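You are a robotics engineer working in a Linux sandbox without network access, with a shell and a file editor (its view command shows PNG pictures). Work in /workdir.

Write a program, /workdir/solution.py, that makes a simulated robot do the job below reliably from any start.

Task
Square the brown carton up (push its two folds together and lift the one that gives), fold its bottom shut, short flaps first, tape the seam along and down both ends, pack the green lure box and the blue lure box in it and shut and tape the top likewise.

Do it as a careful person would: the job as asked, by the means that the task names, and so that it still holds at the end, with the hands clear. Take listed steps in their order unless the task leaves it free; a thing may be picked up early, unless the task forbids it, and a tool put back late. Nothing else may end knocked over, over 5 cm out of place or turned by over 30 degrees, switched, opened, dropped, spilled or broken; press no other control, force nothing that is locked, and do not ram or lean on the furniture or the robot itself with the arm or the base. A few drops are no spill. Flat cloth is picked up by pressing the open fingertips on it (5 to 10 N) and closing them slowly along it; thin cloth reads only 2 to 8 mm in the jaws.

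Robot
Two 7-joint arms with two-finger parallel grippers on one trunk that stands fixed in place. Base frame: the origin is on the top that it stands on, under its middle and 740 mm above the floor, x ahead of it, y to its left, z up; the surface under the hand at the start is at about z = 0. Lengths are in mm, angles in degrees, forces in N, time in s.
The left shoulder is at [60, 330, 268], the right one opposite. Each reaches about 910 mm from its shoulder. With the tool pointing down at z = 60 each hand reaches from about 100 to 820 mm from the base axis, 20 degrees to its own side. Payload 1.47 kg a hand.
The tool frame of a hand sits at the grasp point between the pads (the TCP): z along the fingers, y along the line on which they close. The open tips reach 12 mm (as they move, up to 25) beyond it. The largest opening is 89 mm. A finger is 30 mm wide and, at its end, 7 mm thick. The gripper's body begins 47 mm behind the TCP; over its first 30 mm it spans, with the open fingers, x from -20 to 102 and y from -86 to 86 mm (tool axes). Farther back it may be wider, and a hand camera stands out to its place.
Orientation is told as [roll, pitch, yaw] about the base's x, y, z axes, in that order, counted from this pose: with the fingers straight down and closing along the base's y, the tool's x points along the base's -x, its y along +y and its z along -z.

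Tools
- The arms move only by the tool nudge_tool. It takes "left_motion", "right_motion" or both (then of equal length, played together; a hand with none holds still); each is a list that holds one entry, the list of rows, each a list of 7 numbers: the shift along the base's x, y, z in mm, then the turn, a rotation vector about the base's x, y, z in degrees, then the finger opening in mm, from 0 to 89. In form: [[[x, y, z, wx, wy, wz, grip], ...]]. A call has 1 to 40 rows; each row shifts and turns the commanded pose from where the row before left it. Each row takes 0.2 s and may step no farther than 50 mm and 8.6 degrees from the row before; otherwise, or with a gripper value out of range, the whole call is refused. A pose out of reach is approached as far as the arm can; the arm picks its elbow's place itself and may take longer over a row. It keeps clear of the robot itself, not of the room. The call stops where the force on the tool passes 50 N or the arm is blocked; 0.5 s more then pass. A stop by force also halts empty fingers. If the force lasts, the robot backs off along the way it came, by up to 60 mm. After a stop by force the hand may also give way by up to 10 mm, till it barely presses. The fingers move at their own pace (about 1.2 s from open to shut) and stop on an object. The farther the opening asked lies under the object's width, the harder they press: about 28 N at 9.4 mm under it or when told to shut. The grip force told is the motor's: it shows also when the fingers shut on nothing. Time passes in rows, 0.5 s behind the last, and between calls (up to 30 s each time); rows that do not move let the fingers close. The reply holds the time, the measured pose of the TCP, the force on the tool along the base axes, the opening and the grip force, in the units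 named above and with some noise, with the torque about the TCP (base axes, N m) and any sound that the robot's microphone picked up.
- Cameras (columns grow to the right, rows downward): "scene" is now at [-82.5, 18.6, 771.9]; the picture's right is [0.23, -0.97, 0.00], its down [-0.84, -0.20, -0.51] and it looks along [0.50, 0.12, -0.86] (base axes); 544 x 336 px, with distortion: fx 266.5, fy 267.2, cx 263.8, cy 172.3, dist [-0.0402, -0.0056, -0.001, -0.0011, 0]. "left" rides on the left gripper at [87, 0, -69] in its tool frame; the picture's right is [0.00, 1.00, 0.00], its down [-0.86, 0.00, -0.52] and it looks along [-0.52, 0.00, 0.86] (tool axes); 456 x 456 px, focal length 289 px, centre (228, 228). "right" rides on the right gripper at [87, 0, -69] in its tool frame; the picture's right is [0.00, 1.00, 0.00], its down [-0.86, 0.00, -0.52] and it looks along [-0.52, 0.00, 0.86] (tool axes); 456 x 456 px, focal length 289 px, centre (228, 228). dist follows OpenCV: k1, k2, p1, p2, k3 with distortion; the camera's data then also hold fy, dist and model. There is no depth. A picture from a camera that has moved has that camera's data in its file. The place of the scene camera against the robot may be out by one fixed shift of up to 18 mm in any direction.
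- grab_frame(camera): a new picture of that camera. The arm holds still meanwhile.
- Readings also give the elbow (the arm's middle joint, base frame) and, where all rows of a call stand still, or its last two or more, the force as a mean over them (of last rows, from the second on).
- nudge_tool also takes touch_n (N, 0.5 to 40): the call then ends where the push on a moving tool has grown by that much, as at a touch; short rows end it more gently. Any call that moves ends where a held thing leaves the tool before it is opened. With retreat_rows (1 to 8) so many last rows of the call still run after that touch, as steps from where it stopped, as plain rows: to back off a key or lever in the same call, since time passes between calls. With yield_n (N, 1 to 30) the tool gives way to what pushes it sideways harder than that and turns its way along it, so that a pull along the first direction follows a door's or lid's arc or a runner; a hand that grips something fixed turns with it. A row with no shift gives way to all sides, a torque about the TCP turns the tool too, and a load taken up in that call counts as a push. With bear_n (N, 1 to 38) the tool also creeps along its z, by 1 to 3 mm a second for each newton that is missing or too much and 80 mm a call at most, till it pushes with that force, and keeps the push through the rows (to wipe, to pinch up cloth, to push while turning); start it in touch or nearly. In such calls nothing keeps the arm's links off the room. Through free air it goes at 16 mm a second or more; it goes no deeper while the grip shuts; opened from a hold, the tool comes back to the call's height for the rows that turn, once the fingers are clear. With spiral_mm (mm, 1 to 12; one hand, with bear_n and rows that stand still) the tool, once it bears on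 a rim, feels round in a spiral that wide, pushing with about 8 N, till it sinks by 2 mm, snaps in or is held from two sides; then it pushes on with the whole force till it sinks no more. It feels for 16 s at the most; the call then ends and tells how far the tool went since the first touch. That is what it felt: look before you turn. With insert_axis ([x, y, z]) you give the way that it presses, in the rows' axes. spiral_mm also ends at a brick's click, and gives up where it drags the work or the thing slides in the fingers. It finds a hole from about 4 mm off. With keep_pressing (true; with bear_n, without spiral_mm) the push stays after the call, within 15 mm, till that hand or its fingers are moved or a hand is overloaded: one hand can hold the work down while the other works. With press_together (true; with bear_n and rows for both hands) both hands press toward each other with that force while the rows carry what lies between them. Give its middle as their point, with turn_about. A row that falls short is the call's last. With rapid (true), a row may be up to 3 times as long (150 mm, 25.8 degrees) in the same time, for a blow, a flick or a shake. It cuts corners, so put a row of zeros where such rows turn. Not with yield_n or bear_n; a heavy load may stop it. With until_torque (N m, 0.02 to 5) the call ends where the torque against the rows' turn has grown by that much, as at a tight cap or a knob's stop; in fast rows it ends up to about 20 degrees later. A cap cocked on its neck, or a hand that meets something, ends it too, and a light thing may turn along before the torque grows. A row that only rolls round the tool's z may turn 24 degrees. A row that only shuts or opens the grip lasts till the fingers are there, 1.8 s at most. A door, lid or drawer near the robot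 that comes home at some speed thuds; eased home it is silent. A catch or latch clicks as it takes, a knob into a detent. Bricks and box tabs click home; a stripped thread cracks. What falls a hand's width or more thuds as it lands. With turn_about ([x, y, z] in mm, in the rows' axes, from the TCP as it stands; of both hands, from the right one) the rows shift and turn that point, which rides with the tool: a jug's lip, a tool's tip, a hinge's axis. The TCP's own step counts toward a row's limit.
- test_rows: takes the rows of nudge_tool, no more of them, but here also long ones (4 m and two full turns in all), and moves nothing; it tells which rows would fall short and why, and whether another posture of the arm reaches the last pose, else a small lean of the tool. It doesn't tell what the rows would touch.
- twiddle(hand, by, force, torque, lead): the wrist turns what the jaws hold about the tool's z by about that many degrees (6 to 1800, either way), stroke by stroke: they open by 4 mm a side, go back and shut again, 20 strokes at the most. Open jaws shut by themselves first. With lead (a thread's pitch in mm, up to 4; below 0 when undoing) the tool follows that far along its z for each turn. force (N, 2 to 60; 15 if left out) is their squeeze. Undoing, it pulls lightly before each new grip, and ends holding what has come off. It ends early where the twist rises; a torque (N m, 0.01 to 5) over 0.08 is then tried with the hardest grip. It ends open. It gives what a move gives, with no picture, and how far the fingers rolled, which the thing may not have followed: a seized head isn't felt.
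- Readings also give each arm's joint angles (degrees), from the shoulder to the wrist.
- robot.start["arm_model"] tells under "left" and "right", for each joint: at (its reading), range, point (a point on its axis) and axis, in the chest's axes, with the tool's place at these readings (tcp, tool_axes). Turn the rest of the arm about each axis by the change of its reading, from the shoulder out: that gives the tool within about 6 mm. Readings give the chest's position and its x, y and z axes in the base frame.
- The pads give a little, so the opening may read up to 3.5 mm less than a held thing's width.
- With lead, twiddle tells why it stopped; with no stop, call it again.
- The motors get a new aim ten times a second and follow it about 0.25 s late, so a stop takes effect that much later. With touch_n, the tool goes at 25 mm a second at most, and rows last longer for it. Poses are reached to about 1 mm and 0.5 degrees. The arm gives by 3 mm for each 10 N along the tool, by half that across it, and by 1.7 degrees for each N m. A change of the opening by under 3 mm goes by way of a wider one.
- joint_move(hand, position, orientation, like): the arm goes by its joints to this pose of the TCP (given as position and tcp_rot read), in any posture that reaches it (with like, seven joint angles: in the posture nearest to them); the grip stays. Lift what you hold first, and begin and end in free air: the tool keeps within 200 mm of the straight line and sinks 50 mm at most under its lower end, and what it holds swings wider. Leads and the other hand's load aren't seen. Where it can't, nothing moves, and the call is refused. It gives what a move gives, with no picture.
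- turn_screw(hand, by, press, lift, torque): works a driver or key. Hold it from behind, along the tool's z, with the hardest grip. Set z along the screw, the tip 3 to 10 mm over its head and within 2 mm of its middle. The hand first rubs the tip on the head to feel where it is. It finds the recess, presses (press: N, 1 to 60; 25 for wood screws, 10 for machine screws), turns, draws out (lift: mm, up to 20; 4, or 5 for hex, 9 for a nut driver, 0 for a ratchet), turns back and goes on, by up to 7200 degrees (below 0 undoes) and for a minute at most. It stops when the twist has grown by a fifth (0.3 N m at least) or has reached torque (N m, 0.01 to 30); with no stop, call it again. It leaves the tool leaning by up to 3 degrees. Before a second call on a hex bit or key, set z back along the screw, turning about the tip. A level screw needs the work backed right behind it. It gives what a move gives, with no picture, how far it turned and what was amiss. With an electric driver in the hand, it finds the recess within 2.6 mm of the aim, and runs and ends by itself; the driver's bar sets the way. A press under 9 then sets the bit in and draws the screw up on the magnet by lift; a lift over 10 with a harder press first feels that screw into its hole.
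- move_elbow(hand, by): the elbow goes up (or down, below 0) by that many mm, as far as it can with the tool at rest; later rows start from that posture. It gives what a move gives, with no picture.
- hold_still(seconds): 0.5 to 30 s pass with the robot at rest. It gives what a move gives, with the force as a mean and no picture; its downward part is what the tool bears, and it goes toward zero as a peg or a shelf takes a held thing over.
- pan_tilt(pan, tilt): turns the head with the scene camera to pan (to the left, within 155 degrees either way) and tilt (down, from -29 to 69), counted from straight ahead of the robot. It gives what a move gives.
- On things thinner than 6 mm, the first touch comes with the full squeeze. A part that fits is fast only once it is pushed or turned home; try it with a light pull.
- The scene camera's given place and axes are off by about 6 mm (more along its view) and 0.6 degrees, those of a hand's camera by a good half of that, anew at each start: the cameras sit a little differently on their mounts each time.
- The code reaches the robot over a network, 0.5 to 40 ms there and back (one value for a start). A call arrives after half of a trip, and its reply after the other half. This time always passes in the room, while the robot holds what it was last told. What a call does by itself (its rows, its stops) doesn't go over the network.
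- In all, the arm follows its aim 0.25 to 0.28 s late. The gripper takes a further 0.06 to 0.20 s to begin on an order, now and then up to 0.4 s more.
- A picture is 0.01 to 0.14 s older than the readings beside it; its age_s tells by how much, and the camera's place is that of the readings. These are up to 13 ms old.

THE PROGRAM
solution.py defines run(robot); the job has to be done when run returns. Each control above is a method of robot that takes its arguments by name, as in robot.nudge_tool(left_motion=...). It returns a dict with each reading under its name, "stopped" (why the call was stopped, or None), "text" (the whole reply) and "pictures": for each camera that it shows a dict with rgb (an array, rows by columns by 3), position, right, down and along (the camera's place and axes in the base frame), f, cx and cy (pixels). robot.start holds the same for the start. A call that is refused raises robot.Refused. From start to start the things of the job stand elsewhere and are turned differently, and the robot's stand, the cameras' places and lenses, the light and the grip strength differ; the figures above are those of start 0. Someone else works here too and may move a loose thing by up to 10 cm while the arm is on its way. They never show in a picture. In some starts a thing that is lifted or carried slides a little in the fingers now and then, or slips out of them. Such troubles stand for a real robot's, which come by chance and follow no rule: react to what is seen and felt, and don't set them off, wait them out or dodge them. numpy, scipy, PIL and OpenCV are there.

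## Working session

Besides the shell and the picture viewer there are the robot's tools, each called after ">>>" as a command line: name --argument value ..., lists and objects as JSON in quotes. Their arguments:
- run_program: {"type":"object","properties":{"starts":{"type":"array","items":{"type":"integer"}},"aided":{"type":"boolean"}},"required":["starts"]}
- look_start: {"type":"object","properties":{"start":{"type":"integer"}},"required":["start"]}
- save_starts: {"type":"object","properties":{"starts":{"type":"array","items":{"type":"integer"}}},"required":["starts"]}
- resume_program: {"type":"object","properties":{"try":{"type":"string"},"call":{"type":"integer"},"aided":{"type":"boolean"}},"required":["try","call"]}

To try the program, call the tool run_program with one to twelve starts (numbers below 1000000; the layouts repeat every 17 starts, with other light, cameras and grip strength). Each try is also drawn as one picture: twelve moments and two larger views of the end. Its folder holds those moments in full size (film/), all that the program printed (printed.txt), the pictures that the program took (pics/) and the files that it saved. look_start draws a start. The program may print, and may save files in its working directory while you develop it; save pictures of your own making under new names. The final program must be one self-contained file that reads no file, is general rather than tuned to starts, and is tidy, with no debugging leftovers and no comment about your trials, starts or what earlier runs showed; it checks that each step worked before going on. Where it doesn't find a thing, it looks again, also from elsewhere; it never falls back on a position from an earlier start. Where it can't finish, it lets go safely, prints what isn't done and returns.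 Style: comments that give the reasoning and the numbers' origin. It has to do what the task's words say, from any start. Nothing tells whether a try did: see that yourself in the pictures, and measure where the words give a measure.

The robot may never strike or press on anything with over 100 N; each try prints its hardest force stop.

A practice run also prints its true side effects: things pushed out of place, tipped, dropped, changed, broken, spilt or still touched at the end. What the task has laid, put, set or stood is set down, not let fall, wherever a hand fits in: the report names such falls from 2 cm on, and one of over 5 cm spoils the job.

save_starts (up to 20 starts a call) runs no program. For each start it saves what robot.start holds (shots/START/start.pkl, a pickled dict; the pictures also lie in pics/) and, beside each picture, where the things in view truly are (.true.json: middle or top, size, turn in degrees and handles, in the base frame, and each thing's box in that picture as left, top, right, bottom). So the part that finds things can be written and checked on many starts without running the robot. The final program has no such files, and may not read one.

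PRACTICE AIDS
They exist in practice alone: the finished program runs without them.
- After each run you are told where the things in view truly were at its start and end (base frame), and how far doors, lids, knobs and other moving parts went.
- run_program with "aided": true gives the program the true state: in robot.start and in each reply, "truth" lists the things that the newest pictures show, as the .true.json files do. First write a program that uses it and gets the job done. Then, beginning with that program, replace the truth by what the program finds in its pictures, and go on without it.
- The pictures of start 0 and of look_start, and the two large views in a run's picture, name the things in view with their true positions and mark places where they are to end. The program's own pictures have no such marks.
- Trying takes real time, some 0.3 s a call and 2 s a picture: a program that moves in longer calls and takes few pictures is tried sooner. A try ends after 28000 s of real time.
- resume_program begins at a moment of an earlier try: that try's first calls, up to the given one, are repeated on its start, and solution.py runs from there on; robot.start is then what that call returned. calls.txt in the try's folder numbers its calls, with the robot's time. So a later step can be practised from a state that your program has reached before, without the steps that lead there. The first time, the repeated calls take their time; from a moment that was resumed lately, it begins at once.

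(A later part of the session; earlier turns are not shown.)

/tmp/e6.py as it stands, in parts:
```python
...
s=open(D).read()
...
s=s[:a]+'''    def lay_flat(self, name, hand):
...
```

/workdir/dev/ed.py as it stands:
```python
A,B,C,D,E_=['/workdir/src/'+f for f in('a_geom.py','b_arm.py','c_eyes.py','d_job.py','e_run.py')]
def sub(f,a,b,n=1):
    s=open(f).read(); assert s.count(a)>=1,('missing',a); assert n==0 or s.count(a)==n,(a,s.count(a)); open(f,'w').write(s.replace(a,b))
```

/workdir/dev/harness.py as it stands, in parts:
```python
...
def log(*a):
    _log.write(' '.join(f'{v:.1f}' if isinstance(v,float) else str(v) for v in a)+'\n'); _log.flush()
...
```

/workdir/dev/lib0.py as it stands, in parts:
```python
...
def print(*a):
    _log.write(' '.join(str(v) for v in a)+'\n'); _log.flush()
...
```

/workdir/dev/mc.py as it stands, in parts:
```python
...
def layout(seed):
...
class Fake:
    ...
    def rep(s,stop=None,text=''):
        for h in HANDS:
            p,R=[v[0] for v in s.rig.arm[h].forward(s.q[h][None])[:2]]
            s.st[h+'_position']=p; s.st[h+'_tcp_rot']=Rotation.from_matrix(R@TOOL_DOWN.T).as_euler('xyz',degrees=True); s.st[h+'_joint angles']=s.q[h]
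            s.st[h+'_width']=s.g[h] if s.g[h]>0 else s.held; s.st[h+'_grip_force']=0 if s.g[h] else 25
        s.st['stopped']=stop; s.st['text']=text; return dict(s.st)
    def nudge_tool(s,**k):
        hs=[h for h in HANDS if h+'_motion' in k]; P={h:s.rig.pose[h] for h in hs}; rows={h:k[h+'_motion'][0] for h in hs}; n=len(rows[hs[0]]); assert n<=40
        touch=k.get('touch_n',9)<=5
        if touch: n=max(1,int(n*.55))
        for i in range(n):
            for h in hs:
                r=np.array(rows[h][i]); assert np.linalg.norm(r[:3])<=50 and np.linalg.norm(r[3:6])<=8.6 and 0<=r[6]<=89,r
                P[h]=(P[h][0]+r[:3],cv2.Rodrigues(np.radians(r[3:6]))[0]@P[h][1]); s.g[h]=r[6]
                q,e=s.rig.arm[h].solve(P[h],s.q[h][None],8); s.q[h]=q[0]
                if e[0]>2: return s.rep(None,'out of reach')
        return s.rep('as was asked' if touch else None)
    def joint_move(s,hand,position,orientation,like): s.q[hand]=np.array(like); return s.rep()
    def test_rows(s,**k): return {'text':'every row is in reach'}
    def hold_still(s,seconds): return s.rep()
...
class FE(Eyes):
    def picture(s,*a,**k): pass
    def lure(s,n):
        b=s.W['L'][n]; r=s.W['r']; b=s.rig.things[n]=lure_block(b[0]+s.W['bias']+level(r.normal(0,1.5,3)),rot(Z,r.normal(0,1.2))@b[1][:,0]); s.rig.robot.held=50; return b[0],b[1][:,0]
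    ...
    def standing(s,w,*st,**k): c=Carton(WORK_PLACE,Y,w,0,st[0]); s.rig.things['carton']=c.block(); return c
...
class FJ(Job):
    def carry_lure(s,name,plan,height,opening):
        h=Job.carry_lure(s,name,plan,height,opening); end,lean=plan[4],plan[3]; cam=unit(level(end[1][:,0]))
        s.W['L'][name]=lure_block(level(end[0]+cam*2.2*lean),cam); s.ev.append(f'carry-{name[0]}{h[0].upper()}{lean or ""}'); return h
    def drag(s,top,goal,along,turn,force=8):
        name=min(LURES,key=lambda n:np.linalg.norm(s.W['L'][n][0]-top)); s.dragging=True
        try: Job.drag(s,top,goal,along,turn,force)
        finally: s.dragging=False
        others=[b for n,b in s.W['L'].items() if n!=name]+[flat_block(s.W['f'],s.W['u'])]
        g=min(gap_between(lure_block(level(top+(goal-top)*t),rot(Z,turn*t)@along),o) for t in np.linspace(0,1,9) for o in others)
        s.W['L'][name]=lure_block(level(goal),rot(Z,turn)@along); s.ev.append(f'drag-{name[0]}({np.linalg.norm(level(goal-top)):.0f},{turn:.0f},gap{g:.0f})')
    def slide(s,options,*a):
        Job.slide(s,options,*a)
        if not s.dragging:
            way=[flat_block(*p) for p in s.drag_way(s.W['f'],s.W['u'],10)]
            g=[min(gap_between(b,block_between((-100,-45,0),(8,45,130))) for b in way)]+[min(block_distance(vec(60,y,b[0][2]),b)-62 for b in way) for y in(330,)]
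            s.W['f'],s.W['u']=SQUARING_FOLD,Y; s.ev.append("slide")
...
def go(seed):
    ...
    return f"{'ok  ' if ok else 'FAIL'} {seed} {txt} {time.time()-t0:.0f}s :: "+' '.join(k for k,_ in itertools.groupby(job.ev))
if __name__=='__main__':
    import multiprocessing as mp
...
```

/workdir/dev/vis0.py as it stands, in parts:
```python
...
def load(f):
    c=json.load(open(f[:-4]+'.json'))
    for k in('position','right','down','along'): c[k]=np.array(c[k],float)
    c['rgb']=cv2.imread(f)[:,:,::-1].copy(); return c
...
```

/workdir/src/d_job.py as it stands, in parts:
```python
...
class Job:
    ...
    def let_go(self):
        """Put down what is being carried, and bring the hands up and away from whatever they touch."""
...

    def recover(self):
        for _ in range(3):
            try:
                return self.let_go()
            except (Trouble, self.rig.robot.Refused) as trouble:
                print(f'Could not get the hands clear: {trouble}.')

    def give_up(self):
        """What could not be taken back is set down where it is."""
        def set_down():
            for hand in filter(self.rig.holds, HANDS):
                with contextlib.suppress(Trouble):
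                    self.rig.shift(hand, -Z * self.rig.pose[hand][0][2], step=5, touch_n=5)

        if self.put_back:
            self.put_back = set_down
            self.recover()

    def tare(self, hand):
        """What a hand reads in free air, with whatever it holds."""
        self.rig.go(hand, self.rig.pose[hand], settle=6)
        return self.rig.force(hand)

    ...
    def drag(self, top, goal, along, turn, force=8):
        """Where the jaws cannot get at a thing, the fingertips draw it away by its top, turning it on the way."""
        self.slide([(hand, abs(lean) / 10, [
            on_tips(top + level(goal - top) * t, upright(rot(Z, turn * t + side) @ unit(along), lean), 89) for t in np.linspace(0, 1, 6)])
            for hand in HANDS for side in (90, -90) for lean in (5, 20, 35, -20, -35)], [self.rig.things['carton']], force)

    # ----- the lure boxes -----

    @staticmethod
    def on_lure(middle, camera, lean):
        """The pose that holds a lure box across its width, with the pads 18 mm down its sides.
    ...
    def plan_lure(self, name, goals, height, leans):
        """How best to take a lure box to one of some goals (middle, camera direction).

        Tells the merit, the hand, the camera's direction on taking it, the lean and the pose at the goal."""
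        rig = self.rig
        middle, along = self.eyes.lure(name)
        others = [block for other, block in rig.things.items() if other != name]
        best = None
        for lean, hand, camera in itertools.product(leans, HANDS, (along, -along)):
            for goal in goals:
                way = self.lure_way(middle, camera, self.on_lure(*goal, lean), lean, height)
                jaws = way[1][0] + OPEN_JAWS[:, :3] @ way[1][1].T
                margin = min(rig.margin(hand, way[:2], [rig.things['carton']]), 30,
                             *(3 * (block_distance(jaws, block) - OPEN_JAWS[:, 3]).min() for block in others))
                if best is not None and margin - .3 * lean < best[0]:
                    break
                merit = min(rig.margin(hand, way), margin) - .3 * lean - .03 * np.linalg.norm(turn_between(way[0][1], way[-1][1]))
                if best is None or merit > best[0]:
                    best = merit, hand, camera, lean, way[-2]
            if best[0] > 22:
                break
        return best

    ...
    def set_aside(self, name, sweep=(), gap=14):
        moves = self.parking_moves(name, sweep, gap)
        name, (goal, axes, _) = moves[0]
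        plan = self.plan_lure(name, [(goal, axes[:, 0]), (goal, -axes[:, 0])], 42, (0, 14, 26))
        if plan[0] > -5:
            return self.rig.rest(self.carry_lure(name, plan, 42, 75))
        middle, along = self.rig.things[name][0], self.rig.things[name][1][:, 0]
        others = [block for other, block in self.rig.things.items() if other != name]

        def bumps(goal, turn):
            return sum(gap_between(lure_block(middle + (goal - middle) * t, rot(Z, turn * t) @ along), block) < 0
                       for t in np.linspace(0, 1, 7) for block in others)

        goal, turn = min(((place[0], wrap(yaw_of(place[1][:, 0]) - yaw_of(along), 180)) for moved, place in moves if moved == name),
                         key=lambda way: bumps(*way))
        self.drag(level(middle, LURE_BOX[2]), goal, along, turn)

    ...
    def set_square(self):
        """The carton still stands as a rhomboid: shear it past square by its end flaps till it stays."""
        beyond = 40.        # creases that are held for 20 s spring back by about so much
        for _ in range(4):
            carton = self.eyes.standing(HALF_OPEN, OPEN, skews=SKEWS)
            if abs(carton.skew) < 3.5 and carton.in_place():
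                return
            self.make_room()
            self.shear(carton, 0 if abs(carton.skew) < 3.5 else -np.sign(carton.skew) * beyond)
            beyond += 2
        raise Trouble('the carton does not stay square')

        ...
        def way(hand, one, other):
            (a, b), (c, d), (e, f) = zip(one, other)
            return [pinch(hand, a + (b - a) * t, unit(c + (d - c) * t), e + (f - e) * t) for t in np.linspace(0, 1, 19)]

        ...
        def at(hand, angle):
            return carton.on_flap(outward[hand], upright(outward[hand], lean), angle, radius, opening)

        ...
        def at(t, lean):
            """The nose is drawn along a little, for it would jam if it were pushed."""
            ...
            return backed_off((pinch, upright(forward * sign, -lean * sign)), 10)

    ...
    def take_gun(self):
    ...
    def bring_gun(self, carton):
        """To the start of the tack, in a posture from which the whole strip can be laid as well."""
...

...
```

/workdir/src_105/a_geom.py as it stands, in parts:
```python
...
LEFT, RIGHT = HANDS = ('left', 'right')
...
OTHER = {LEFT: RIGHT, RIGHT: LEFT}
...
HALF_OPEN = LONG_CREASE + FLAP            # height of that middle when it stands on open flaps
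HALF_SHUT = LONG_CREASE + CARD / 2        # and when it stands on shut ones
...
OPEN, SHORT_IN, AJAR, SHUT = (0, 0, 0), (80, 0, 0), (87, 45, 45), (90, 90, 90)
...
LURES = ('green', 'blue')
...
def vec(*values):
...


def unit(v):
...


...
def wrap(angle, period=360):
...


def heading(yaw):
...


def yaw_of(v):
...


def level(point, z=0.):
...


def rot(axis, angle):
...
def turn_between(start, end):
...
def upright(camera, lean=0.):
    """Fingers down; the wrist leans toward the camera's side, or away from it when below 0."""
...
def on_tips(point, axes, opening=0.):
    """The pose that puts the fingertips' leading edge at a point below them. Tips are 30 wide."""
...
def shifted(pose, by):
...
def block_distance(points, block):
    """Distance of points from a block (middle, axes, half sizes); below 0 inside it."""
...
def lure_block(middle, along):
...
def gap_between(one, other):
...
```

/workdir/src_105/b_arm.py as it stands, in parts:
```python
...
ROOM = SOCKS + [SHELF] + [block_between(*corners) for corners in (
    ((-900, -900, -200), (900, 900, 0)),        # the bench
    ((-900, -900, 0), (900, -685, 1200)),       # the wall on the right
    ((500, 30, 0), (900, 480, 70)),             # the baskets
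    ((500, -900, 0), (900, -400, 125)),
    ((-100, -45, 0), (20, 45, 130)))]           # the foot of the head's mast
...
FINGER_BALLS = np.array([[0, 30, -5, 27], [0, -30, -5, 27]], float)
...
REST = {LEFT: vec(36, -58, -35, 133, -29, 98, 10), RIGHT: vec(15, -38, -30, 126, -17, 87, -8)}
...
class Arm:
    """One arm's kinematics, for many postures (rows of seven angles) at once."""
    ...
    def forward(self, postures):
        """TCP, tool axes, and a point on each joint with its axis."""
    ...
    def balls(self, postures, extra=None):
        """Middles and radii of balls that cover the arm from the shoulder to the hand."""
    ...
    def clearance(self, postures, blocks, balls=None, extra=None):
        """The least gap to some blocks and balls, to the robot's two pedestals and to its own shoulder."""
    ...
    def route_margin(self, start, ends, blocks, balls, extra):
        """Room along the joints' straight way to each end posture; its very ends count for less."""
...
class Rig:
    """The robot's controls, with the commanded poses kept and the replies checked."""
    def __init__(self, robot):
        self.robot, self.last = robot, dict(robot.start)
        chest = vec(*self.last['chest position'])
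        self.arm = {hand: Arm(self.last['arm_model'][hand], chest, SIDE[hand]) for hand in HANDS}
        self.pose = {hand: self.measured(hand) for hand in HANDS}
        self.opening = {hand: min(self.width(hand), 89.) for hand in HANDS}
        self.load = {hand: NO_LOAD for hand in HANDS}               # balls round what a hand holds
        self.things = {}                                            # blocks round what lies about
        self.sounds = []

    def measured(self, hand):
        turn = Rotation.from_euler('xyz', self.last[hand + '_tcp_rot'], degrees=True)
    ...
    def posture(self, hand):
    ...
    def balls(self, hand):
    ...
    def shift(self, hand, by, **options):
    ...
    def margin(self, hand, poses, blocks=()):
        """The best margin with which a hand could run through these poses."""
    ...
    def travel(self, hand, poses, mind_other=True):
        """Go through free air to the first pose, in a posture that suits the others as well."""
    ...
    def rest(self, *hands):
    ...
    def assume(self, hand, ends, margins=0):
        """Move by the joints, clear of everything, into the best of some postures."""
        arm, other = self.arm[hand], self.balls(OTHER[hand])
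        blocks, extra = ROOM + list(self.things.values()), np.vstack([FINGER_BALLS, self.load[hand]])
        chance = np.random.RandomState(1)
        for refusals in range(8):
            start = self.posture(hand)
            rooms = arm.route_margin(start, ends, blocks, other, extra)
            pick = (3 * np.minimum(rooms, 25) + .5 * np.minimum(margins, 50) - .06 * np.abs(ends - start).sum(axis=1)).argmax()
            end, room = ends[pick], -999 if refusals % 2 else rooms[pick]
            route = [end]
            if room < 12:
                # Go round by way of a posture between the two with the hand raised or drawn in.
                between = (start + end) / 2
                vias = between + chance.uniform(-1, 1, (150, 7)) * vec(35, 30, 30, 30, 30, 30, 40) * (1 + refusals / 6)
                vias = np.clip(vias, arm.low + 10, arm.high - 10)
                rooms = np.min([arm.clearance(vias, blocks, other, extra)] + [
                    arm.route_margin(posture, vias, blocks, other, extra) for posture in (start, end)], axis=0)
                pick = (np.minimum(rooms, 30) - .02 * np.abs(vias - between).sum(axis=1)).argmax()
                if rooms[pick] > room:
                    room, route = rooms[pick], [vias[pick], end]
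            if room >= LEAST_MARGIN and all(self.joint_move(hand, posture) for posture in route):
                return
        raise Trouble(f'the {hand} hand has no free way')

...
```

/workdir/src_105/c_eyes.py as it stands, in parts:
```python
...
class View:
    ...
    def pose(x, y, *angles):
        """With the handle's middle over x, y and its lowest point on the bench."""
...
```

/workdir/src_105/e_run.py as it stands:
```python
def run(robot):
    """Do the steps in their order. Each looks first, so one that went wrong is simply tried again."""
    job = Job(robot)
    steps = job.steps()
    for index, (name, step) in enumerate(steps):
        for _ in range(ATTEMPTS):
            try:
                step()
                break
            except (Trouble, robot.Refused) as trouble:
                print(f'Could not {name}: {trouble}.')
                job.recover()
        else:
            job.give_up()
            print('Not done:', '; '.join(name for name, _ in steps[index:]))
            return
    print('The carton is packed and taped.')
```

```bash
cd /workdir/runs/105_start170; sed -n 158,222p calls.txt | awk '{printf "%s:%s:%s ",$1,$2,substr($4,1,5)}'; echo; cat printed.txt | head; ls; ls pics | grep png | tr '\n' ' '; cat /workdir/dev/b; cat /workdir/dev/h_spy.py
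```

```text
158:290.7:nudge 159:292.4:joint 160:294.1:joint 161:294.2:grab_ 162:295.4:grab_ 163:298.0:nudge 164:301.0:joint 165:304.1:joint 166:310.2:nudge 167:313.8:hold_ 168:316.5:nudge 169:319.6:joint 170:322.6:joint 171:322.7:grab_ 172:325.1:nudge 173:327.0:joint 174:329.1:joint 175:332.5:joint 176:336.8:nudge 177:340.3:hold_ 178:343.1:nudge 179:346.1:joint 180:347.7:joint 181:350.6:joint 182:350.6:grab_ 183:351.3:grab_ 184:351.4:grab_ 185:351.8:grab_ 186:351.8:grab_ 187:352.0:grab_ 188:353.7:nudge 189:355.6:joint 190:357.7:joint 191:357.7:grab_ 192:358.8:nudge 193:361.1:nudge 194:362.7:nudge 195:362.7:grab_ 196:365.5:nudge 197:365.6:grab_ 198:367.2:nudge 199:370.4:joint 200:372.8:nudge 201:373.5:nudge 202:374.8:nudge 203:375.7:nudge 204:377.2:nudge 205:378.7:nudge 206:380.3:nudge 207:382.4:nudge 208:383.9:nudge 209:385.3:nudge 210:386.4:nudge 211:390.9:hold_ 212:390.9:grab_ 213:391.7:joint 214:393.6:nudge 215:395.9:nudge 216:397.8:nudge 217:399.3:nudge 218:401.4:joint 219:403.1:joint 220:405.4:nudge 221:408.4:joint 222:408.4:grab_ 
Could not tape the bottom: the right hand has no free way.
The carton is packed and taped.
calls.txt
film
film.png
pics
printed.txt
solution.py
000_left.png 000_right.png 000_scene.png 006_right.png 007_scene.png 008_scene.png 009_scene.png 011_left.png 014_scene.png 015_scene.png 016_scene.png 017_scene.png 018_scene.png 023_right.png 029_right.png 040_scene.png 041_scene.png 042_scene.png 046_right.png 052_right.png 063_scene.png 064_scene.png 065_scene.png 075_scene.png 076_scene.png 077_scene.png 078_scene.png 088_scene.png 089_scene.png 090_scene.png 091_scene.png 101_scene.png 102_scene.png 103_scene.png 104_scene.png 113_scene.png 114_scene.png 115_scene.png 116_scene.png 117_scene.png 119_left.png 122_left.png 125_scene.png 126_scene.png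 127_scene.png 128_scene.png 129_scene.png 130_scene.png 151_scene.png 152_scene.png 153_scene.png 154_scene.png 155_scene.png 167_scene.png 168_scene.png 169_scene.png 170_scene.png 186_scene.png 187_scene.png 197_scene.png 209_scene.png 210_right.png 211_scene.png 212_scene.png 213_right.png 214_right.png 218_right.png 222_right.png 224_scene.png 240_right.png 251_right.png 252_scene.png 253_scene.png 254_right.png 255_right.png 259_right.png 263_right.png 265_scene.png 282_right.png 303_right.png 337_right.png 347_scene.png 348_scene.png 349_scene.png 350_scene.png 351_scene.png 352_scene.png 383_scene.png 384_scene.png 385_scene.png 386_scene.png 387_scene.png 388_scene.png 389_scene.png 392_right.png 397_right.png 404_right.png 407_scene.png 408_scene.png 411_left.png 416_left.png 423_left.png 426_scene.png 455_scene.png 457_right.png 458_scene.png 459_scene.png 460_right.png 461_right.png 465_right.png 469_right.png 471_scene.png 485_right.png 506_right.png 539_right.png 549_scene.png 550_scene.png 551_right.png 552_right.png #!/bin/bash
# b first last call0 [extra files]: build solution.py (FROM=run for resumes)
cd /workdir; f=$1; l=$2; c=$3; shift 3
( cat src/a_geom.py src/b_arm.py src/c_eyes.py src/d_job.py src/e_run.py dev/harness.py; for x in "$@"; do cat dev/$x; done; echo "FIRST,LAST,CALL0,FROM=$f,$l,$c,'$FROM'" ) > solution.py; python3 -m py_compile solution.py && echo ok

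for _n in('slide_gun','flip_gun','tip_gun','lay_gun'): _spy(Job,_n)
import builtins
def print(*a): log('PRINT',*a); builtins.print(*a)
```

```bash
cd /workdir/dev; cat > mc_gun.py <<'E'
from mc import *
oa=Rig.assume
def one(seed):
    W=layout(seed); r=Fake(W); job=FJ(r); r.rig=rig=job.rig; job.eyes=FE(job.rig); job.W=job.eyes.W=W; job.ev=[]
    r.q={h:REST[h].copy() for h in HANDS}; job.rig.last.update(r.rep()); rig.pose={h:rig.measured(h) for h in HANDS}
    waist=(HALF_OPEN,HALF_SHUT)[seed%2]
    r.held=22; c=job.eyes.standing(waist,AJAR); job.take_gun()
    p=on_tips(c.at(0, 80, c.top), upright(c.along, 14), 50)
    rig.travel(LEFT,[shifted(p,Z*110),p]); rig.go(LEFT,p)
    n=[0]; orm=Arm.route_margin
    def rm(*a): n[0]+=1; return orm(*a)
    Arm.route_margin=rm; q=rig.posture(RIGHT)
    try: job.bring_gun(c); res='ok'
    except Trouble as e: res=str(e)
    Arm.route_margin=orm
    return f"{res} n{n[0]} {seed} {W['g'][0]} {yaw_of(W['g'][1]):.0f} {job.ev} {q} {rig.posture(RIGHT)}"
if __name__=='__main__':
    import multiprocessing as mp
    with mp.Pool(2) as p:
        for l in p.imap(one,range(int(sys.argv[1]),int(sys.argv[2]))): print(l,flush=True)
E
time python3 mc_gun.py 0 120 > /workdir/v/g1.txt; cut -d' ' -f1,2 /workdir/v/g1.txt | sort | uniq -c; grep -v -E 'ok n[13] ' /workdir/v/g1.txt; head -8 /workdir/v/g1.txt
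```

```text
    115 ok n1
      4 ok n3
      1 the right
the right hand has no free way n24 42 [ 173. -482.    0.] 25 [] [ -23. -108.  -70.  159.  -36.   93.  -60.] [ -23. -108.  -70.  159.  -36.   93.  -60.]
ok n1 0 [ 270. -510.    0.] 13 ['slidegun'] [ -89.  -43.    5.  165.   51.   75. -120.] [ 73. -24. -64. 109.  27. 119.   5.]
ok n1 1 [ 270. -510.    0.] 13 ['slidegun'] [ -89.  -43.    5.  165.   51.   75. -120.] [ -6.  -7.   1. 117.  32. 121. -20.]
ok n1 2 [ 270. -510.    0.] 13 ['slidegun'] [ -89.  -43.    5.  165.   51.   75. -120.] [ 73. -24. -64. 109.  27. 119.   5.]
ok n1 3 [ 260. -536.    0.] 2 [] [ -98.  -49.   11.  168.   56.   75. -117.] [-21.  -7.  15. 117.  32. 122. -22.]
ok n1 4 [ 270. -510.    0.] 13 ['slidegun'] [ -89.  -43.    5.  165.   51.   75. -120.] [ 73. -24. -64. 109.  27. 119.   5.]
ok n1 5 [ 270. -510.    0.] 13 ['slidegun'] [ -89.  -43.    5.  165.   51.   75. -120.] [ -6.  -7.   1. 117.  32. 121. -21.]
ok n1 6 [ 270. -510.    0.] 13 ['slidegun'] [ -89.  -43.    5.  165.   51.   75. -120.] [ 73. -24. -64. 109.  27. 119.   5.]
ok n1 7 [ 258. -543.    0.] -2 [] [ -85.  -52.   -1.  171.   50.   65. -108.] [ -5.  -7.   0. 117.  32. 121. -20.]
real	0m53.072s
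user	1m40.350s
sys	0m2.520s
```

```bash
cd /workdir/dev; cat > mc_dbg2.py <<'E'
from mc_gun import *
def asm(s,hand,ends,margins=0):
    try: oa(s,hand,ends,margins)
    except Trouble:
        start=s.posture(hand); arm=s.arm[hand]; blocks, extra,other = ROOM + list(s.things.values()), np.vstack([FINGER_BALLS, s.load[hand]]),s.balls(OTHER[hand])
        print('start',start,s.pose[hand][0]); print(ends,margins)
        R=arm.route_margin(start,ends,blocks,other,extra); print(R,arm.clearance(start[None],blocks,other,extra))
        e=ends[R.argmax()]; way=start+(e-start)*np.linspace(0,1,15)[:,None]
        print(arm.forward(way)[0].T); print(arm.clearance(way,blocks,other,extra))
        for i,b in enumerate(blocks):
            m,r=arm.balls(way,extra); d=block_distance(m,b)-r
            if d.min()<20: print(i,d.min(1),d.argmin(1))
        ch=np.random.RandomState(0)
        for t in (.1,.25,.5,.75):
          for sc in (.5,1,2):
            vias=np.clip(start+(e-start)*t+ch.uniform(-1,1,(600,7))*vec(35, 30, 30, 30, 30, 30, 40)*sc,arm.low+10,arm.high-10)
            rooms = np.min([arm.clearance(vias, blocks, other, extra)] + [arm.route_margin(posture, vias, blocks, other, extra) for posture in (start, e)], axis=0)
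            print(t,sc,rooms.max().round(),(rooms>0).sum())
        raise
Rig.assume=asm
print(one(42))
E
python3 mc_dbg2.py
```

```text
start [ -23. -108.  -70.  159.  -36.   93.  -60.] [ 154. -509.  202.]
[[  73.  -24.  -64.  109.   27.  119.    5.]
 [-100.   33.  114.  110.   23.  116.   12.]] [25. 25.]
[-30. -16.] [50.]
[[ 154.  103.   70.   60.   73.  104.  144.  187.  227.  261.  288.  308.  320.  320.  302.]
 [-509. -526. -529. -523. -514. -505. -495. -479. -455. -420. -373. -321. -271. -234. -217.]
 [ 202.  225.  259.  294.  322.  335.  331.  312.  283.  255.  238.  244.  276.  335.  414.]]
[ 50.  55.  61.  65.  61.  55.  67.  83.  69.  36.  17.  23.  -0. -26.   8.]
3 [ 75. 141. 149. 153. 156. 152. 134. 105.  69.  36.  17.  23.  61. 131. 194.] [ 6  6 26 26 26 26 26 26 26 26 26 26 26 26  1]
10 [117. 115. 114. 113. 113. 114. 116. 118. 121. 124. 126.  61.  -0. -26.   8.] [ 1  1  1  1  1  1  1  1  1  1 28 28 28 26 26]
0.1 0.5 -7.0 0
0.1 1 2.0 1
0.1 2 -9.0 0
0.25 0.5 -17.0 0
0.25 1 -8.0 0
0.25 2 -3.0 0
0.5 0.5 -24.0 0
0.5 1 -17.0 0
0.5 2 15.0 2
0.75 0.5 -15.0 0
0.75 1 22.0 3
0.75 2 2.0 1
the right hand has no free way n49 42 [ 173. -482.    0.] 25 [] [ -23. -108.  -70.  159.  -36.   93.  -60.] [ -23. -108.  -70.  159.  -36.   93.  -60.]
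```

```bash
cd /workdir/dev; cat > e110.py <<'E'
from ed import *
sub(B,'''        chance = np.random.RandomState(1)
        for refusals in range(8):
''','''        for failures in range(10):      # after each, the search spreads wider
''')
sub(B,'''            pick = (3 * np.minimum(rooms, 25) + .5 * np.minimum(margins, 50) - .06 * np.abs(ends - start).sum(axis=1)).argmax()
            end, room = ends[pick], -999 if refusals % 2 else rooms[pick]
''','''            pick = (3 * np.minimum(rooms, 25) + .5 * np.minimum(margins, 50) - .06 * np.abs(ends - start).sum(axis=1)
                    + self.chance.uniform(0, 40 * failures, len(ends))).argmax()
            end, room = ends[pick], -999 if failures % 2 else rooms[pick]
''')
sub(B,'''                between = (start + end) / 2
                vias = between + chance.uniform(-1, 1, (150, 7)) * vec(35, 30, 30, 30, 30, 30, 40) * (1 + refusals / 6)
''','''                between = start + (end - start) * (.5 + self.chance.uniform(-.05, .05, (150, 1)) * failures)
                vias = between + self.chance.uniform(-1, 1, (150, 7)) * vec(35, 30, 30, 30, 30, 30, 40) * (1 + failures / 8)
''')
sub(B,'''        self.sounds = []
''','''        self.sounds = []
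        self.chance = np.random.RandomState(1)                      # for the search of free ways
''')
s=open(D).read()
a=s.index("    def recover(self):"); b=s.index("    def tare(self")
s=s[:a]+'''    def recover(self):
        """What cannot be taken back at three goes is set down where it is."""
        def set_down():
            for hand in filter(self.rig.holds, HANDS):
                with contextlib.suppress(Trouble):
                    self.rig.shift(hand, -Z * self.rig.pose[hand][0][2], step=5, touch_n=5)

        for failures in range(5):
            if failures == 3 and self.put_back:
                self.put_back = set_down
            try:
                return self.let_go()
            except (Trouble, self.rig.robot.Refused) as trouble:
                print(f'Could not get the hands clear: {trouble}.')

'''+s[b:]
open(D,'w').write(s)
sub(E_,"            job.give_up()\n","")
sub(D,'''        """Where the jaws cannot get at a thing, the fingertips draw it away by its top, turning it on the way."""
        self.slide([(hand, abs(lean) / 10, [
            on_tips(top + level(goal - top) * t, upright(rot(Z, turn * t + side) @ unit(along), lean), 89) for t in np.linspace(0, 1, 6)])
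            for hand in HANDS for side in (90, -90) for lean in (5, 20, 35, -20, -35)], [self.rig.things['carton']], force)
''','''        """Where the jaws cannot get at a thing, the fingertips draw it away by its top, turning it on the way.
        A hand that has no room for the whole way goes a part of it."""
        def at(t, side, lean):
            return on_tips(top + level(goal - top) * t, upright(rot(Z, turn * t + side) @ unit(along), lean), 89)

        self.slide([(hand, abs(lean) / 10 + 25 * (1 - part), [at(t, side, lean) for t in np.linspace(0, part, 6)])
                    for part in (1, .4) for hand in HANDS for side in (90, -90) for lean in (5, 20, 35, -20, -35)],
                   [self.rig.things['carton']], force)
''')
sub(D,'''                merit = min(rig.margin(hand, way), margin) - .3 * lean - .03''','''                margin = min(rig.margin(hand, way), margin)       # below 0, it outweighs all else
                merit = min(margin, 10 * margin) - .3 * lean - .03''')
sub(D,"if plan[0] > -5:","if plan[0] > -8:")
E
PYTHONPATH=. python3 e110.py; grep -n give_up harness.py; python3 mc_dbg2.py;  python3 mc.py -s 189 217 224 225 234 265 266 1105 1122 | cut -c1-420
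```

```text
ok n12 42 [ 173. -482.    0.] 25 [] [ -23. -108.  -70.  159.  -36.   93.  -60.] [ 73. -24. -64. 109.  27. 119.   5.]
ok   189 carton [ 223. -189.] y83 green [212. 193.] y37 blue [238. 306.] y165 gun [ 228. -522.] y-14 dy0 8s :: | carry-bL26 carry-gR slide | slidegun | carry-gL | carry-bL | slidegun |
ok   217 carton [ 182. -146.] y66 green [222. 133.] y138 blue [ 70. 228.] y19 gun [ 293. -517.] y31 dy0 11s :: | carry-gR slide | slidegun | carry-gR | drag-b(125,-20,gap47) carry-bL | slidegun |
FAIL 224 carton [ 185. -246.] y74 green [87. 70.] y110 blue [160. 263.] y77 gun [ 297. -566.] y10 dy-50 7s :: | [1 a pose is out of reach @aim_camera/place_flat/make_room/set_aside/carry_lure/go/move] [1 a pose is out of reach @aim_camera/place_flat/make_room/set_aside/carry_lure/lower/go/move]
ok   225 carton [ 131. -167.] y98 green [238. 227.] y25 blue [103. 231.] y52 gun [ 189. -487.] y-14 dy0 11s :: | carry-gR slide | slidegun | carry-gR | drag-b(110,11,gap57) carry-bR | slidegun |
ok   234 carton [ 136. -180.] y89 green [224. 250.] y82 blue [ 82. 233.] y32 gun [ 278. -539.] y-9 dy0 10s :: | slide | slidegun | carry-gR | drag-b(115,26,gap57) carry-bR | slidegun |
ok   265 carton [ 197. -126.] y64 green [130. 140.] y40 blue [ 72. 219.] y26 gun [ 232. -470.] y20 dy50 9s :: | slide | carry-gR | drag-b(108,32,gap57) carry-bR |
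ok   266 carton [ 235. -136.] y103 green [216. 203.] y131 blue [218. 342.] y22 gun [ 202. -543.] y12 dy0 8s :: | carry-gL14 slide | carry-gR | carry-bL14 carry-bL |
ok   1105 carton [ 156. -226.] y68 green [105. 236.] y48 blue [305. 191.] y29 gun [ 213. -520.] y4 dy0 9s :: | carry-bL14 slide | drag-g(114,13,gap33) carry-gL | carry-bL |
ok   1122 carton [ 211. -156.] y117 green [311. 153.] y41 blue [ 73. 219.] y12 gun [ 255. -490.] y35 dy50 9s :: | carry-gL14 slide | slidegun | carry-gL | carry-bR26 carry-bL | slidegun |
Could not get the hands clear: a pose is out of reach.
Could not get the hands clear: a pose is out of reach.
Could not get the hands clear: a pose is out of reach.
Could not get the hands clear: a pose is out of reach.
Could not get the hands clear: a pose is out of reach.
Could not get the hands clear: a pose is out of reach.
```

```bash
cd /workdir/dev; python3 - <<'E'
s=open('mc.py').read()
s=s.replace("if e[0]>2: return s.rep(None,'out of reach')","if e[0]>2:\n                    if os.environ.get('V'): print('OOR',h,P[h][0],P[h][1][:,2]*100,s.q[h],e)\n                    return s.rep(None,'out of reach')\n        if 'bear_n' in k: s.slid=s.rig.pose[hs[0]],P[hs[0]]")
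s=s.replace("        others=[b for n,b in s.W['L'].items() if n!=name]+","        a,b=s.rig.robot.slid; T=b[1]@a[1].T; goal=b[0]+T@(top-a[0]); turn=turn_between(a[1],b[1])[2]\n        others=[b for n,b in s.W['L'].items() if n!=name]+")
open('mc.py','w').write(s)
E
V=1 python3 mc.py -s 224 217 225 234 265 1105| cut -c1-420
```

```text
FAIL 224 carton [ 185. -246.] y74 green [87. 70.] y110 blue [160. 263.] y77 gun [ 297. -566.] y10 dy-50 7s :: | [1 a pose is out of reach @aim_camera/place_flat/make_room/set_aside/carry_lure/go/move] [1 a pose is out of reach @aim_camera/place_flat/make_room/set_aside/carry_lure/lower/go/move]
ok   217 carton [ 182. -146.] y66 green [222. 133.] y138 blue [ 70. 228.] y19 gun [ 293. -517.] y31 dy0 14s :: | carry-gR slide | slidegun | carry-gR | drag-b(50,-8,gap80) carry-bR26 carry-bL | slidegun |
ok   225 carton [ 131. -167.] y98 green [238. 227.] y25 blue [103. 231.] y52 gun [ 189. -487.] y-14 dy0 13s :: | carry-gR slide | slidegun | carry-gR | drag-b(44,4,gap98) carry-bR14 carry-bL | slidegun |
ok   234 carton [ 136. -180.] y89 green [224. 250.] y82 blue [ 82. 233.] y32 gun [ 278. -539.] y-9 dy0 12s :: | slide | slidegun | carry-gR | drag-b(46,10,gap107) carry-bL14 carry-bR | slidegun |
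ok   265 carton [ 197. -126.] y64 green [130. 140.] y40 blue [ 72. 219.] y26 gun [ 232. -470.] y20 dy50 10s :: | slide | carry-gR | drag-b(43,13,gap104) carry-bL14 carry-bL |
ok   1105 carton [ 156. -226.] y68 green [105. 236.] y48 blue [305. 191.] y29 gun [ 213. -520.] y4 dy0 12s :: | carry-bL14 slide | drag-g(46,5,gap33) carry-gR14 carry-gL | carry-bL |
OOR right [135.  76.  81.] [-38.  22. -90.] [ 175.  -12. -105.  144.   28.   31. -104.] [4.]
OOR right [131.  64. 141.] [-34.  27. -90.] [ 175.   29. -110.  143.   64.   62. -117.] [5.]
Could not get the hands clear: a pose is out of reach.
OOR right [128.  51. 141.] [-30.  32. -90.] [ 175.   41. -112.  148.   73.   68. -114.] [14.]
Could not get the hands clear: a pose is out of reach.
OOR right [127.  38. 141.] [-25.  36. -90.] [ 175.   54. -113.  152.   80.   74. -108.] [19.]
Could not get the hands clear: a pose is out of reach.
OOR right [145.  29. 152.] [-23.  37. -90.] [ 175.   55. -116.  152.   78.   76. -108.] [3.]
OOR right [135.  76.  81.] [-38.  22. -90.] [ 175.  -12. -105.  144.   28.   31. -104.] [5.]
OOR right [132.  64. 141.] [-34.  27. -90.] [ 175.   28. -110.  143.   63.   62. -117.] [6.]
Could not get the hands clear: a pose is out of reach.
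OOR right [128.  51. 141.] [-30.  32. -90.] [ 175.   41. -112.  148.   72.   68. -114.] [14.]
Could not get the hands clear: a pose is out of reach.
OOR right [128.  38. 141.] [-25.  36. -90.] [ 175.   54. -113.  152.   80.   74. -108.] [19.]
Could not get the hands clear: a pose is out of reach.
OOR right [146.  29. 152.] [-23.  37. -90.] [ 175.   55. -116.  152.   78.   76. -108.] [3.]
OOR right [135.  76.  76.] [-38.  22. -90.] [ 175.  -14. -105.  144.   24.   30. -102.] [4.]
```

```bash
cd /workdir/dev; PYTHONPATH=. python3 - <<'E'
from ed import *
sub(D,'''        for _ in range(3):
            carton = self.carton(HALF_SHUT, OPEN)
''','''        for _ in range(4):
            carton = self.carton(HALF_SHUT, OPEN)
''')
E
cat harness.py; cat sm; nohup python3 mc.py 1154 1900 > /workdir/v/mc4.txt 2>&1 &
```

```text
_log=open('log.txt','w')
np.set_printoptions(precision=1,suppress=True,linewidth=220)
def log(*a):
    _log.write(' '.join(f'{v:.1f}' if isinstance(v,float) else str(v) for v in a)+'\n'); _log.flush()
_N=[0];_STEP=[0];_T={}
_call=Rig.call
def _brief():
    out=[]
    for n,t in _T.items():
        if 'brown carton ' in n and 'now' in t:
            if 'left wall' in n or 'right wall' in n or (abs(t['now'])<4 and 'flap' in n): continue
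            out.append(''.join(w[0] for w in n.replace('brown carton ','').split())+f":{t['now']}")
        elif n=='brown carton' or 'lure' in n or 'gun' in n: out.append(f"{n[:5]}@{[int(v) for v in t['centre']]}y{t['yaw']:.0f}t{t.get('tilt',0):.0f}".replace(' ',''))
    return ' '.join(sorted(out))
def _logged(self,control,**k):
    n=len(self.sounds); r=_call(self,control,**k); _N[0]+=1
    if control=='grab_frame':
        import pickle
        _T.clear(); _T.update({t['name']:t for t in r.get('truth',[])})
        pickle.dump(dict(camera=k['camera'],pic=r['pictures'][k['camera']],last={a:b for a,b in self.last.items() if a not in('pictures','text')},step=_STEP[0],things=dict(self.things),load=dict(self.load),cal=(_JOB[0].eyes.correction,_JOB[0].eyes.bench)),open(f'frame_{_N[0]:03d}.pkl','wb'))
        log(f"#{_N[0]} {self.last['time_s']:.0f}s pic",k['camera'],_brief())
    else:
        hs=[h for h in HANDS if h+'_motion' in k or k.get('hand')==h]
        log(f"#{_N[0]} {r['time_s']:.0f}s",control[:5],*[f"{h[0].upper()} {np.round(self.measured(h)[0]).astype(int)} F{self.force(h)} w{self.width(h)}"+(f" g{self.last[h+'_grip_force']:.0f}" if self.opening[h]==0 else '')+(f" q{self.posture(h).astype(int)}" if control=='joint_move' else '') for h in hs],
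            {a:b for a,b in k.items() if a in('touch_n','bear_n')} or '',*self.sounds[n:],'' if not r['stopped'] else 'STOP '+r['stopped'][11:75], '')
        if 'out of reach' in r['text']: log('   !!',[l for l in r['text'].split('\n') if 'out of reach' in l],self.posture(LEFT),self.posture(RIGHT))
    return r
Rig.call=_logged
def _f(v):
    if isinstance(v,Carton): return f'{v.middle[:2]} y{yaw_of(v.along):.1f} skew{v.skew:.1f} {v.flaps}'
    if isinstance(v,(tuple,list)): return '('+' '.join(_f(x) for x in v)+')'
    if isinstance(v,np.ndarray): return f'y{yaw_of(v):.1f}' if v.shape==(3,) and abs(np.linalg.norm(v)-1)<1e-6 else ''.join(str(int(x)) for x in v) if v.dtype==bool else str(v) if v.ndim==1 else '..'
    return f'{v:.2f}' if isinstance(v,(float,np.floating)) else str(v)
def _spy(cls,name):
    f=getattr(cls,name)
    def g(*a,**k):
        r=f(*a,**k); log('   >',name,*[x for x in a[1:2] if isinstance(x,str)],_f(r)); return r
    setattr(cls,name,g)
for _n in('find_lying','find_standing','find_lure','find_gun'): _spy(View,_n)
for _n in('fallen_gun','wall_up','taped','lure_below','lure_centred','holds_lure','held_gun'): _spy(Eyes,_n)
for _n in('plan_lure','parking_place','drag'): _spy(Job,_n)
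_JOB=[None]; _init=Job.__init__; _steps=Job.steps
def _i(self,robot): _init(self,robot); _JOB[0]=self
Job.__init__=_i
def _wrap(i,name,f):
    def g():
        import traceback
        log('=====',i,name,'call',_N[0]); _STEP[0]=i
        try: f(); after(_JOB[0],i)
        except Trouble as t:
            log('TROUBLE',t,[f.line[:60] for f in traceback.extract_tb(t.__traceback__)[1:3]]); _JOB[0].rig.call('grab_frame',camera='scene'); raise
    return name,g
def _s(self):
    if FIRST: prepare(self)
    return [_wrap(i,*s) for i,s in enumerate(_steps(self)) if FIRST<=i<=LAST]
Job.steps=_s
def after(job,i): pass
_run=run
def run(robot):
    import pickle,traceback
    if 'arm_model' not in robot.start or 'chest position' not in robot.start:
        d=pickle.load(open('/workdir/shots/7/start.pkl','rb'))
        for k in('arm_model','chest position'): robot.start.setdefault(k,d[k])
    _N[0]=CALL0
    try: _run(robot); log('===== end call',_N[0])
    except Exception:
        log(*[l for l in traceback.format_exc().split('\n') if '~~' not in l and '^^' not in l and 'File' not in l][-7:]); log('Traceback')
def prepare(job):
    import pickle,glob
    d=pickle.load(open([f for f in sorted(glob.glob(f'/workdir/runs/{FROM}/frame_*.pkl')) if int(f[-7:-4])<=CALL0][-1],'rb'))
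    job.eyes.correction,job.eyes.bench=d['cal']; job.rig.things=d['things']; job.gun_home=GUN_STATION
    job.loose=list(LURES)[max(0,min(2,FIRST-8)):]
    for h in HANDS:
        if job.rig.last[h+'_grip_force']>10: job.rig.opening[h]=0
#!/bin/bash
# summary of a batch's troubles
cd /workdir/runs; b=${1:-$(ls | sort | tail -1 | cut -c1-3)}
for d in $(ls -d ${b}_* | sort -V); do echo -n "$d: "; awk '/^=====/{s=$2} /^#/{c=$1} /TROUBLE|Traceback/{t=substr($0,9,'${W:-70}'); if(t!=p) printf "\n    [%s %s] %s",s,c,t; else printf " (again)"; p=t} /thud|snap|crack/{ } END{print ""}' $d/log.txt; done
```

```bash
cd /workdir/dev; sed -i "s/'plan_lure','parking_place','drag'/'plan_lure','drag'/" harness.py; cat > h_adv.py <<'E'

SC=[[(307,253,9),(150,263,61)],[(145,229,43),(312,175,111)],[(320,168,174),(175,226,40)],[(163,223,102),(297,265,37)],[(82,233,32)],[(103,231,52)],[(70,228,19)],[(228,211,70),(314,255,85)]]
KEY={(273,93):0,(280,98):1,(229,78):2,(312,116):3,(262,151):4,(227,159):5,(215,125):6,(220,101):5,(254,130):2,(192,120):3,(299,163):6,(129,113):1}
_sl=Job.slide
def _sl2(self,options,*a):
    if len(options)==12: options=options[6:]
    log('slide',len(options)); return _sl(self,options,*a)
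Job.slide=_sl2
_done=[]
def after(job,i):
    rig=job.rig
    if i==0 and not _done:
        g=rig.things['green'][0]; sc=SC[KEY[min(KEY,key=lambda k:np.hypot(k[0]-g[0],k[1]-g[1]))]]; _done.append(sc); log('SCENARIO',sc)
        goals=[lure_block(vec(x,y,0),heading(a)) for x,y,a in sc]; names=list(LURES)
        while goals:
            gi,n=max(itertools.product(range(len(goals)),names),key=lambda p:min(gap_between(goals[p[0]],rig.things[LURES[1-LURES.index(p[1])]]),40)-.01*np.linalg.norm(goals[p[0]][0]-rig.things[p[1]][0]))
            g=goals.pop(gi); names.remove(n); al=g[1][:,0]; at=g[0]
            if len(sc)==1: at=at+unit(at-vec(60,330,16))*55; _done.append(n)
            plan=job.plan_lure(n,[(at,al),(at,-al)],42,(0,14,26))
            if plan[0]>-20: rig.rest(job.carry_lure(n,plan,42,75))
            if len(sc)==1:
                m,a=job.eyes.lure(n); job.drag(level(m,32),g[0],a,wrap(yaw_of(al)-yaw_of(a),180))
        job.eyes.picture(); log('ARRANGED')
    if i==1 and len(_done)>1:
        for _ in range(2): job.eyes.lure(_done[1]); job.set_aside(_done[1])
        job.eyes.picture()
E
./b 0 1 0 h_spy.py h_adv.py; pkill -STOP -f mc.py
```

```text
ok
```

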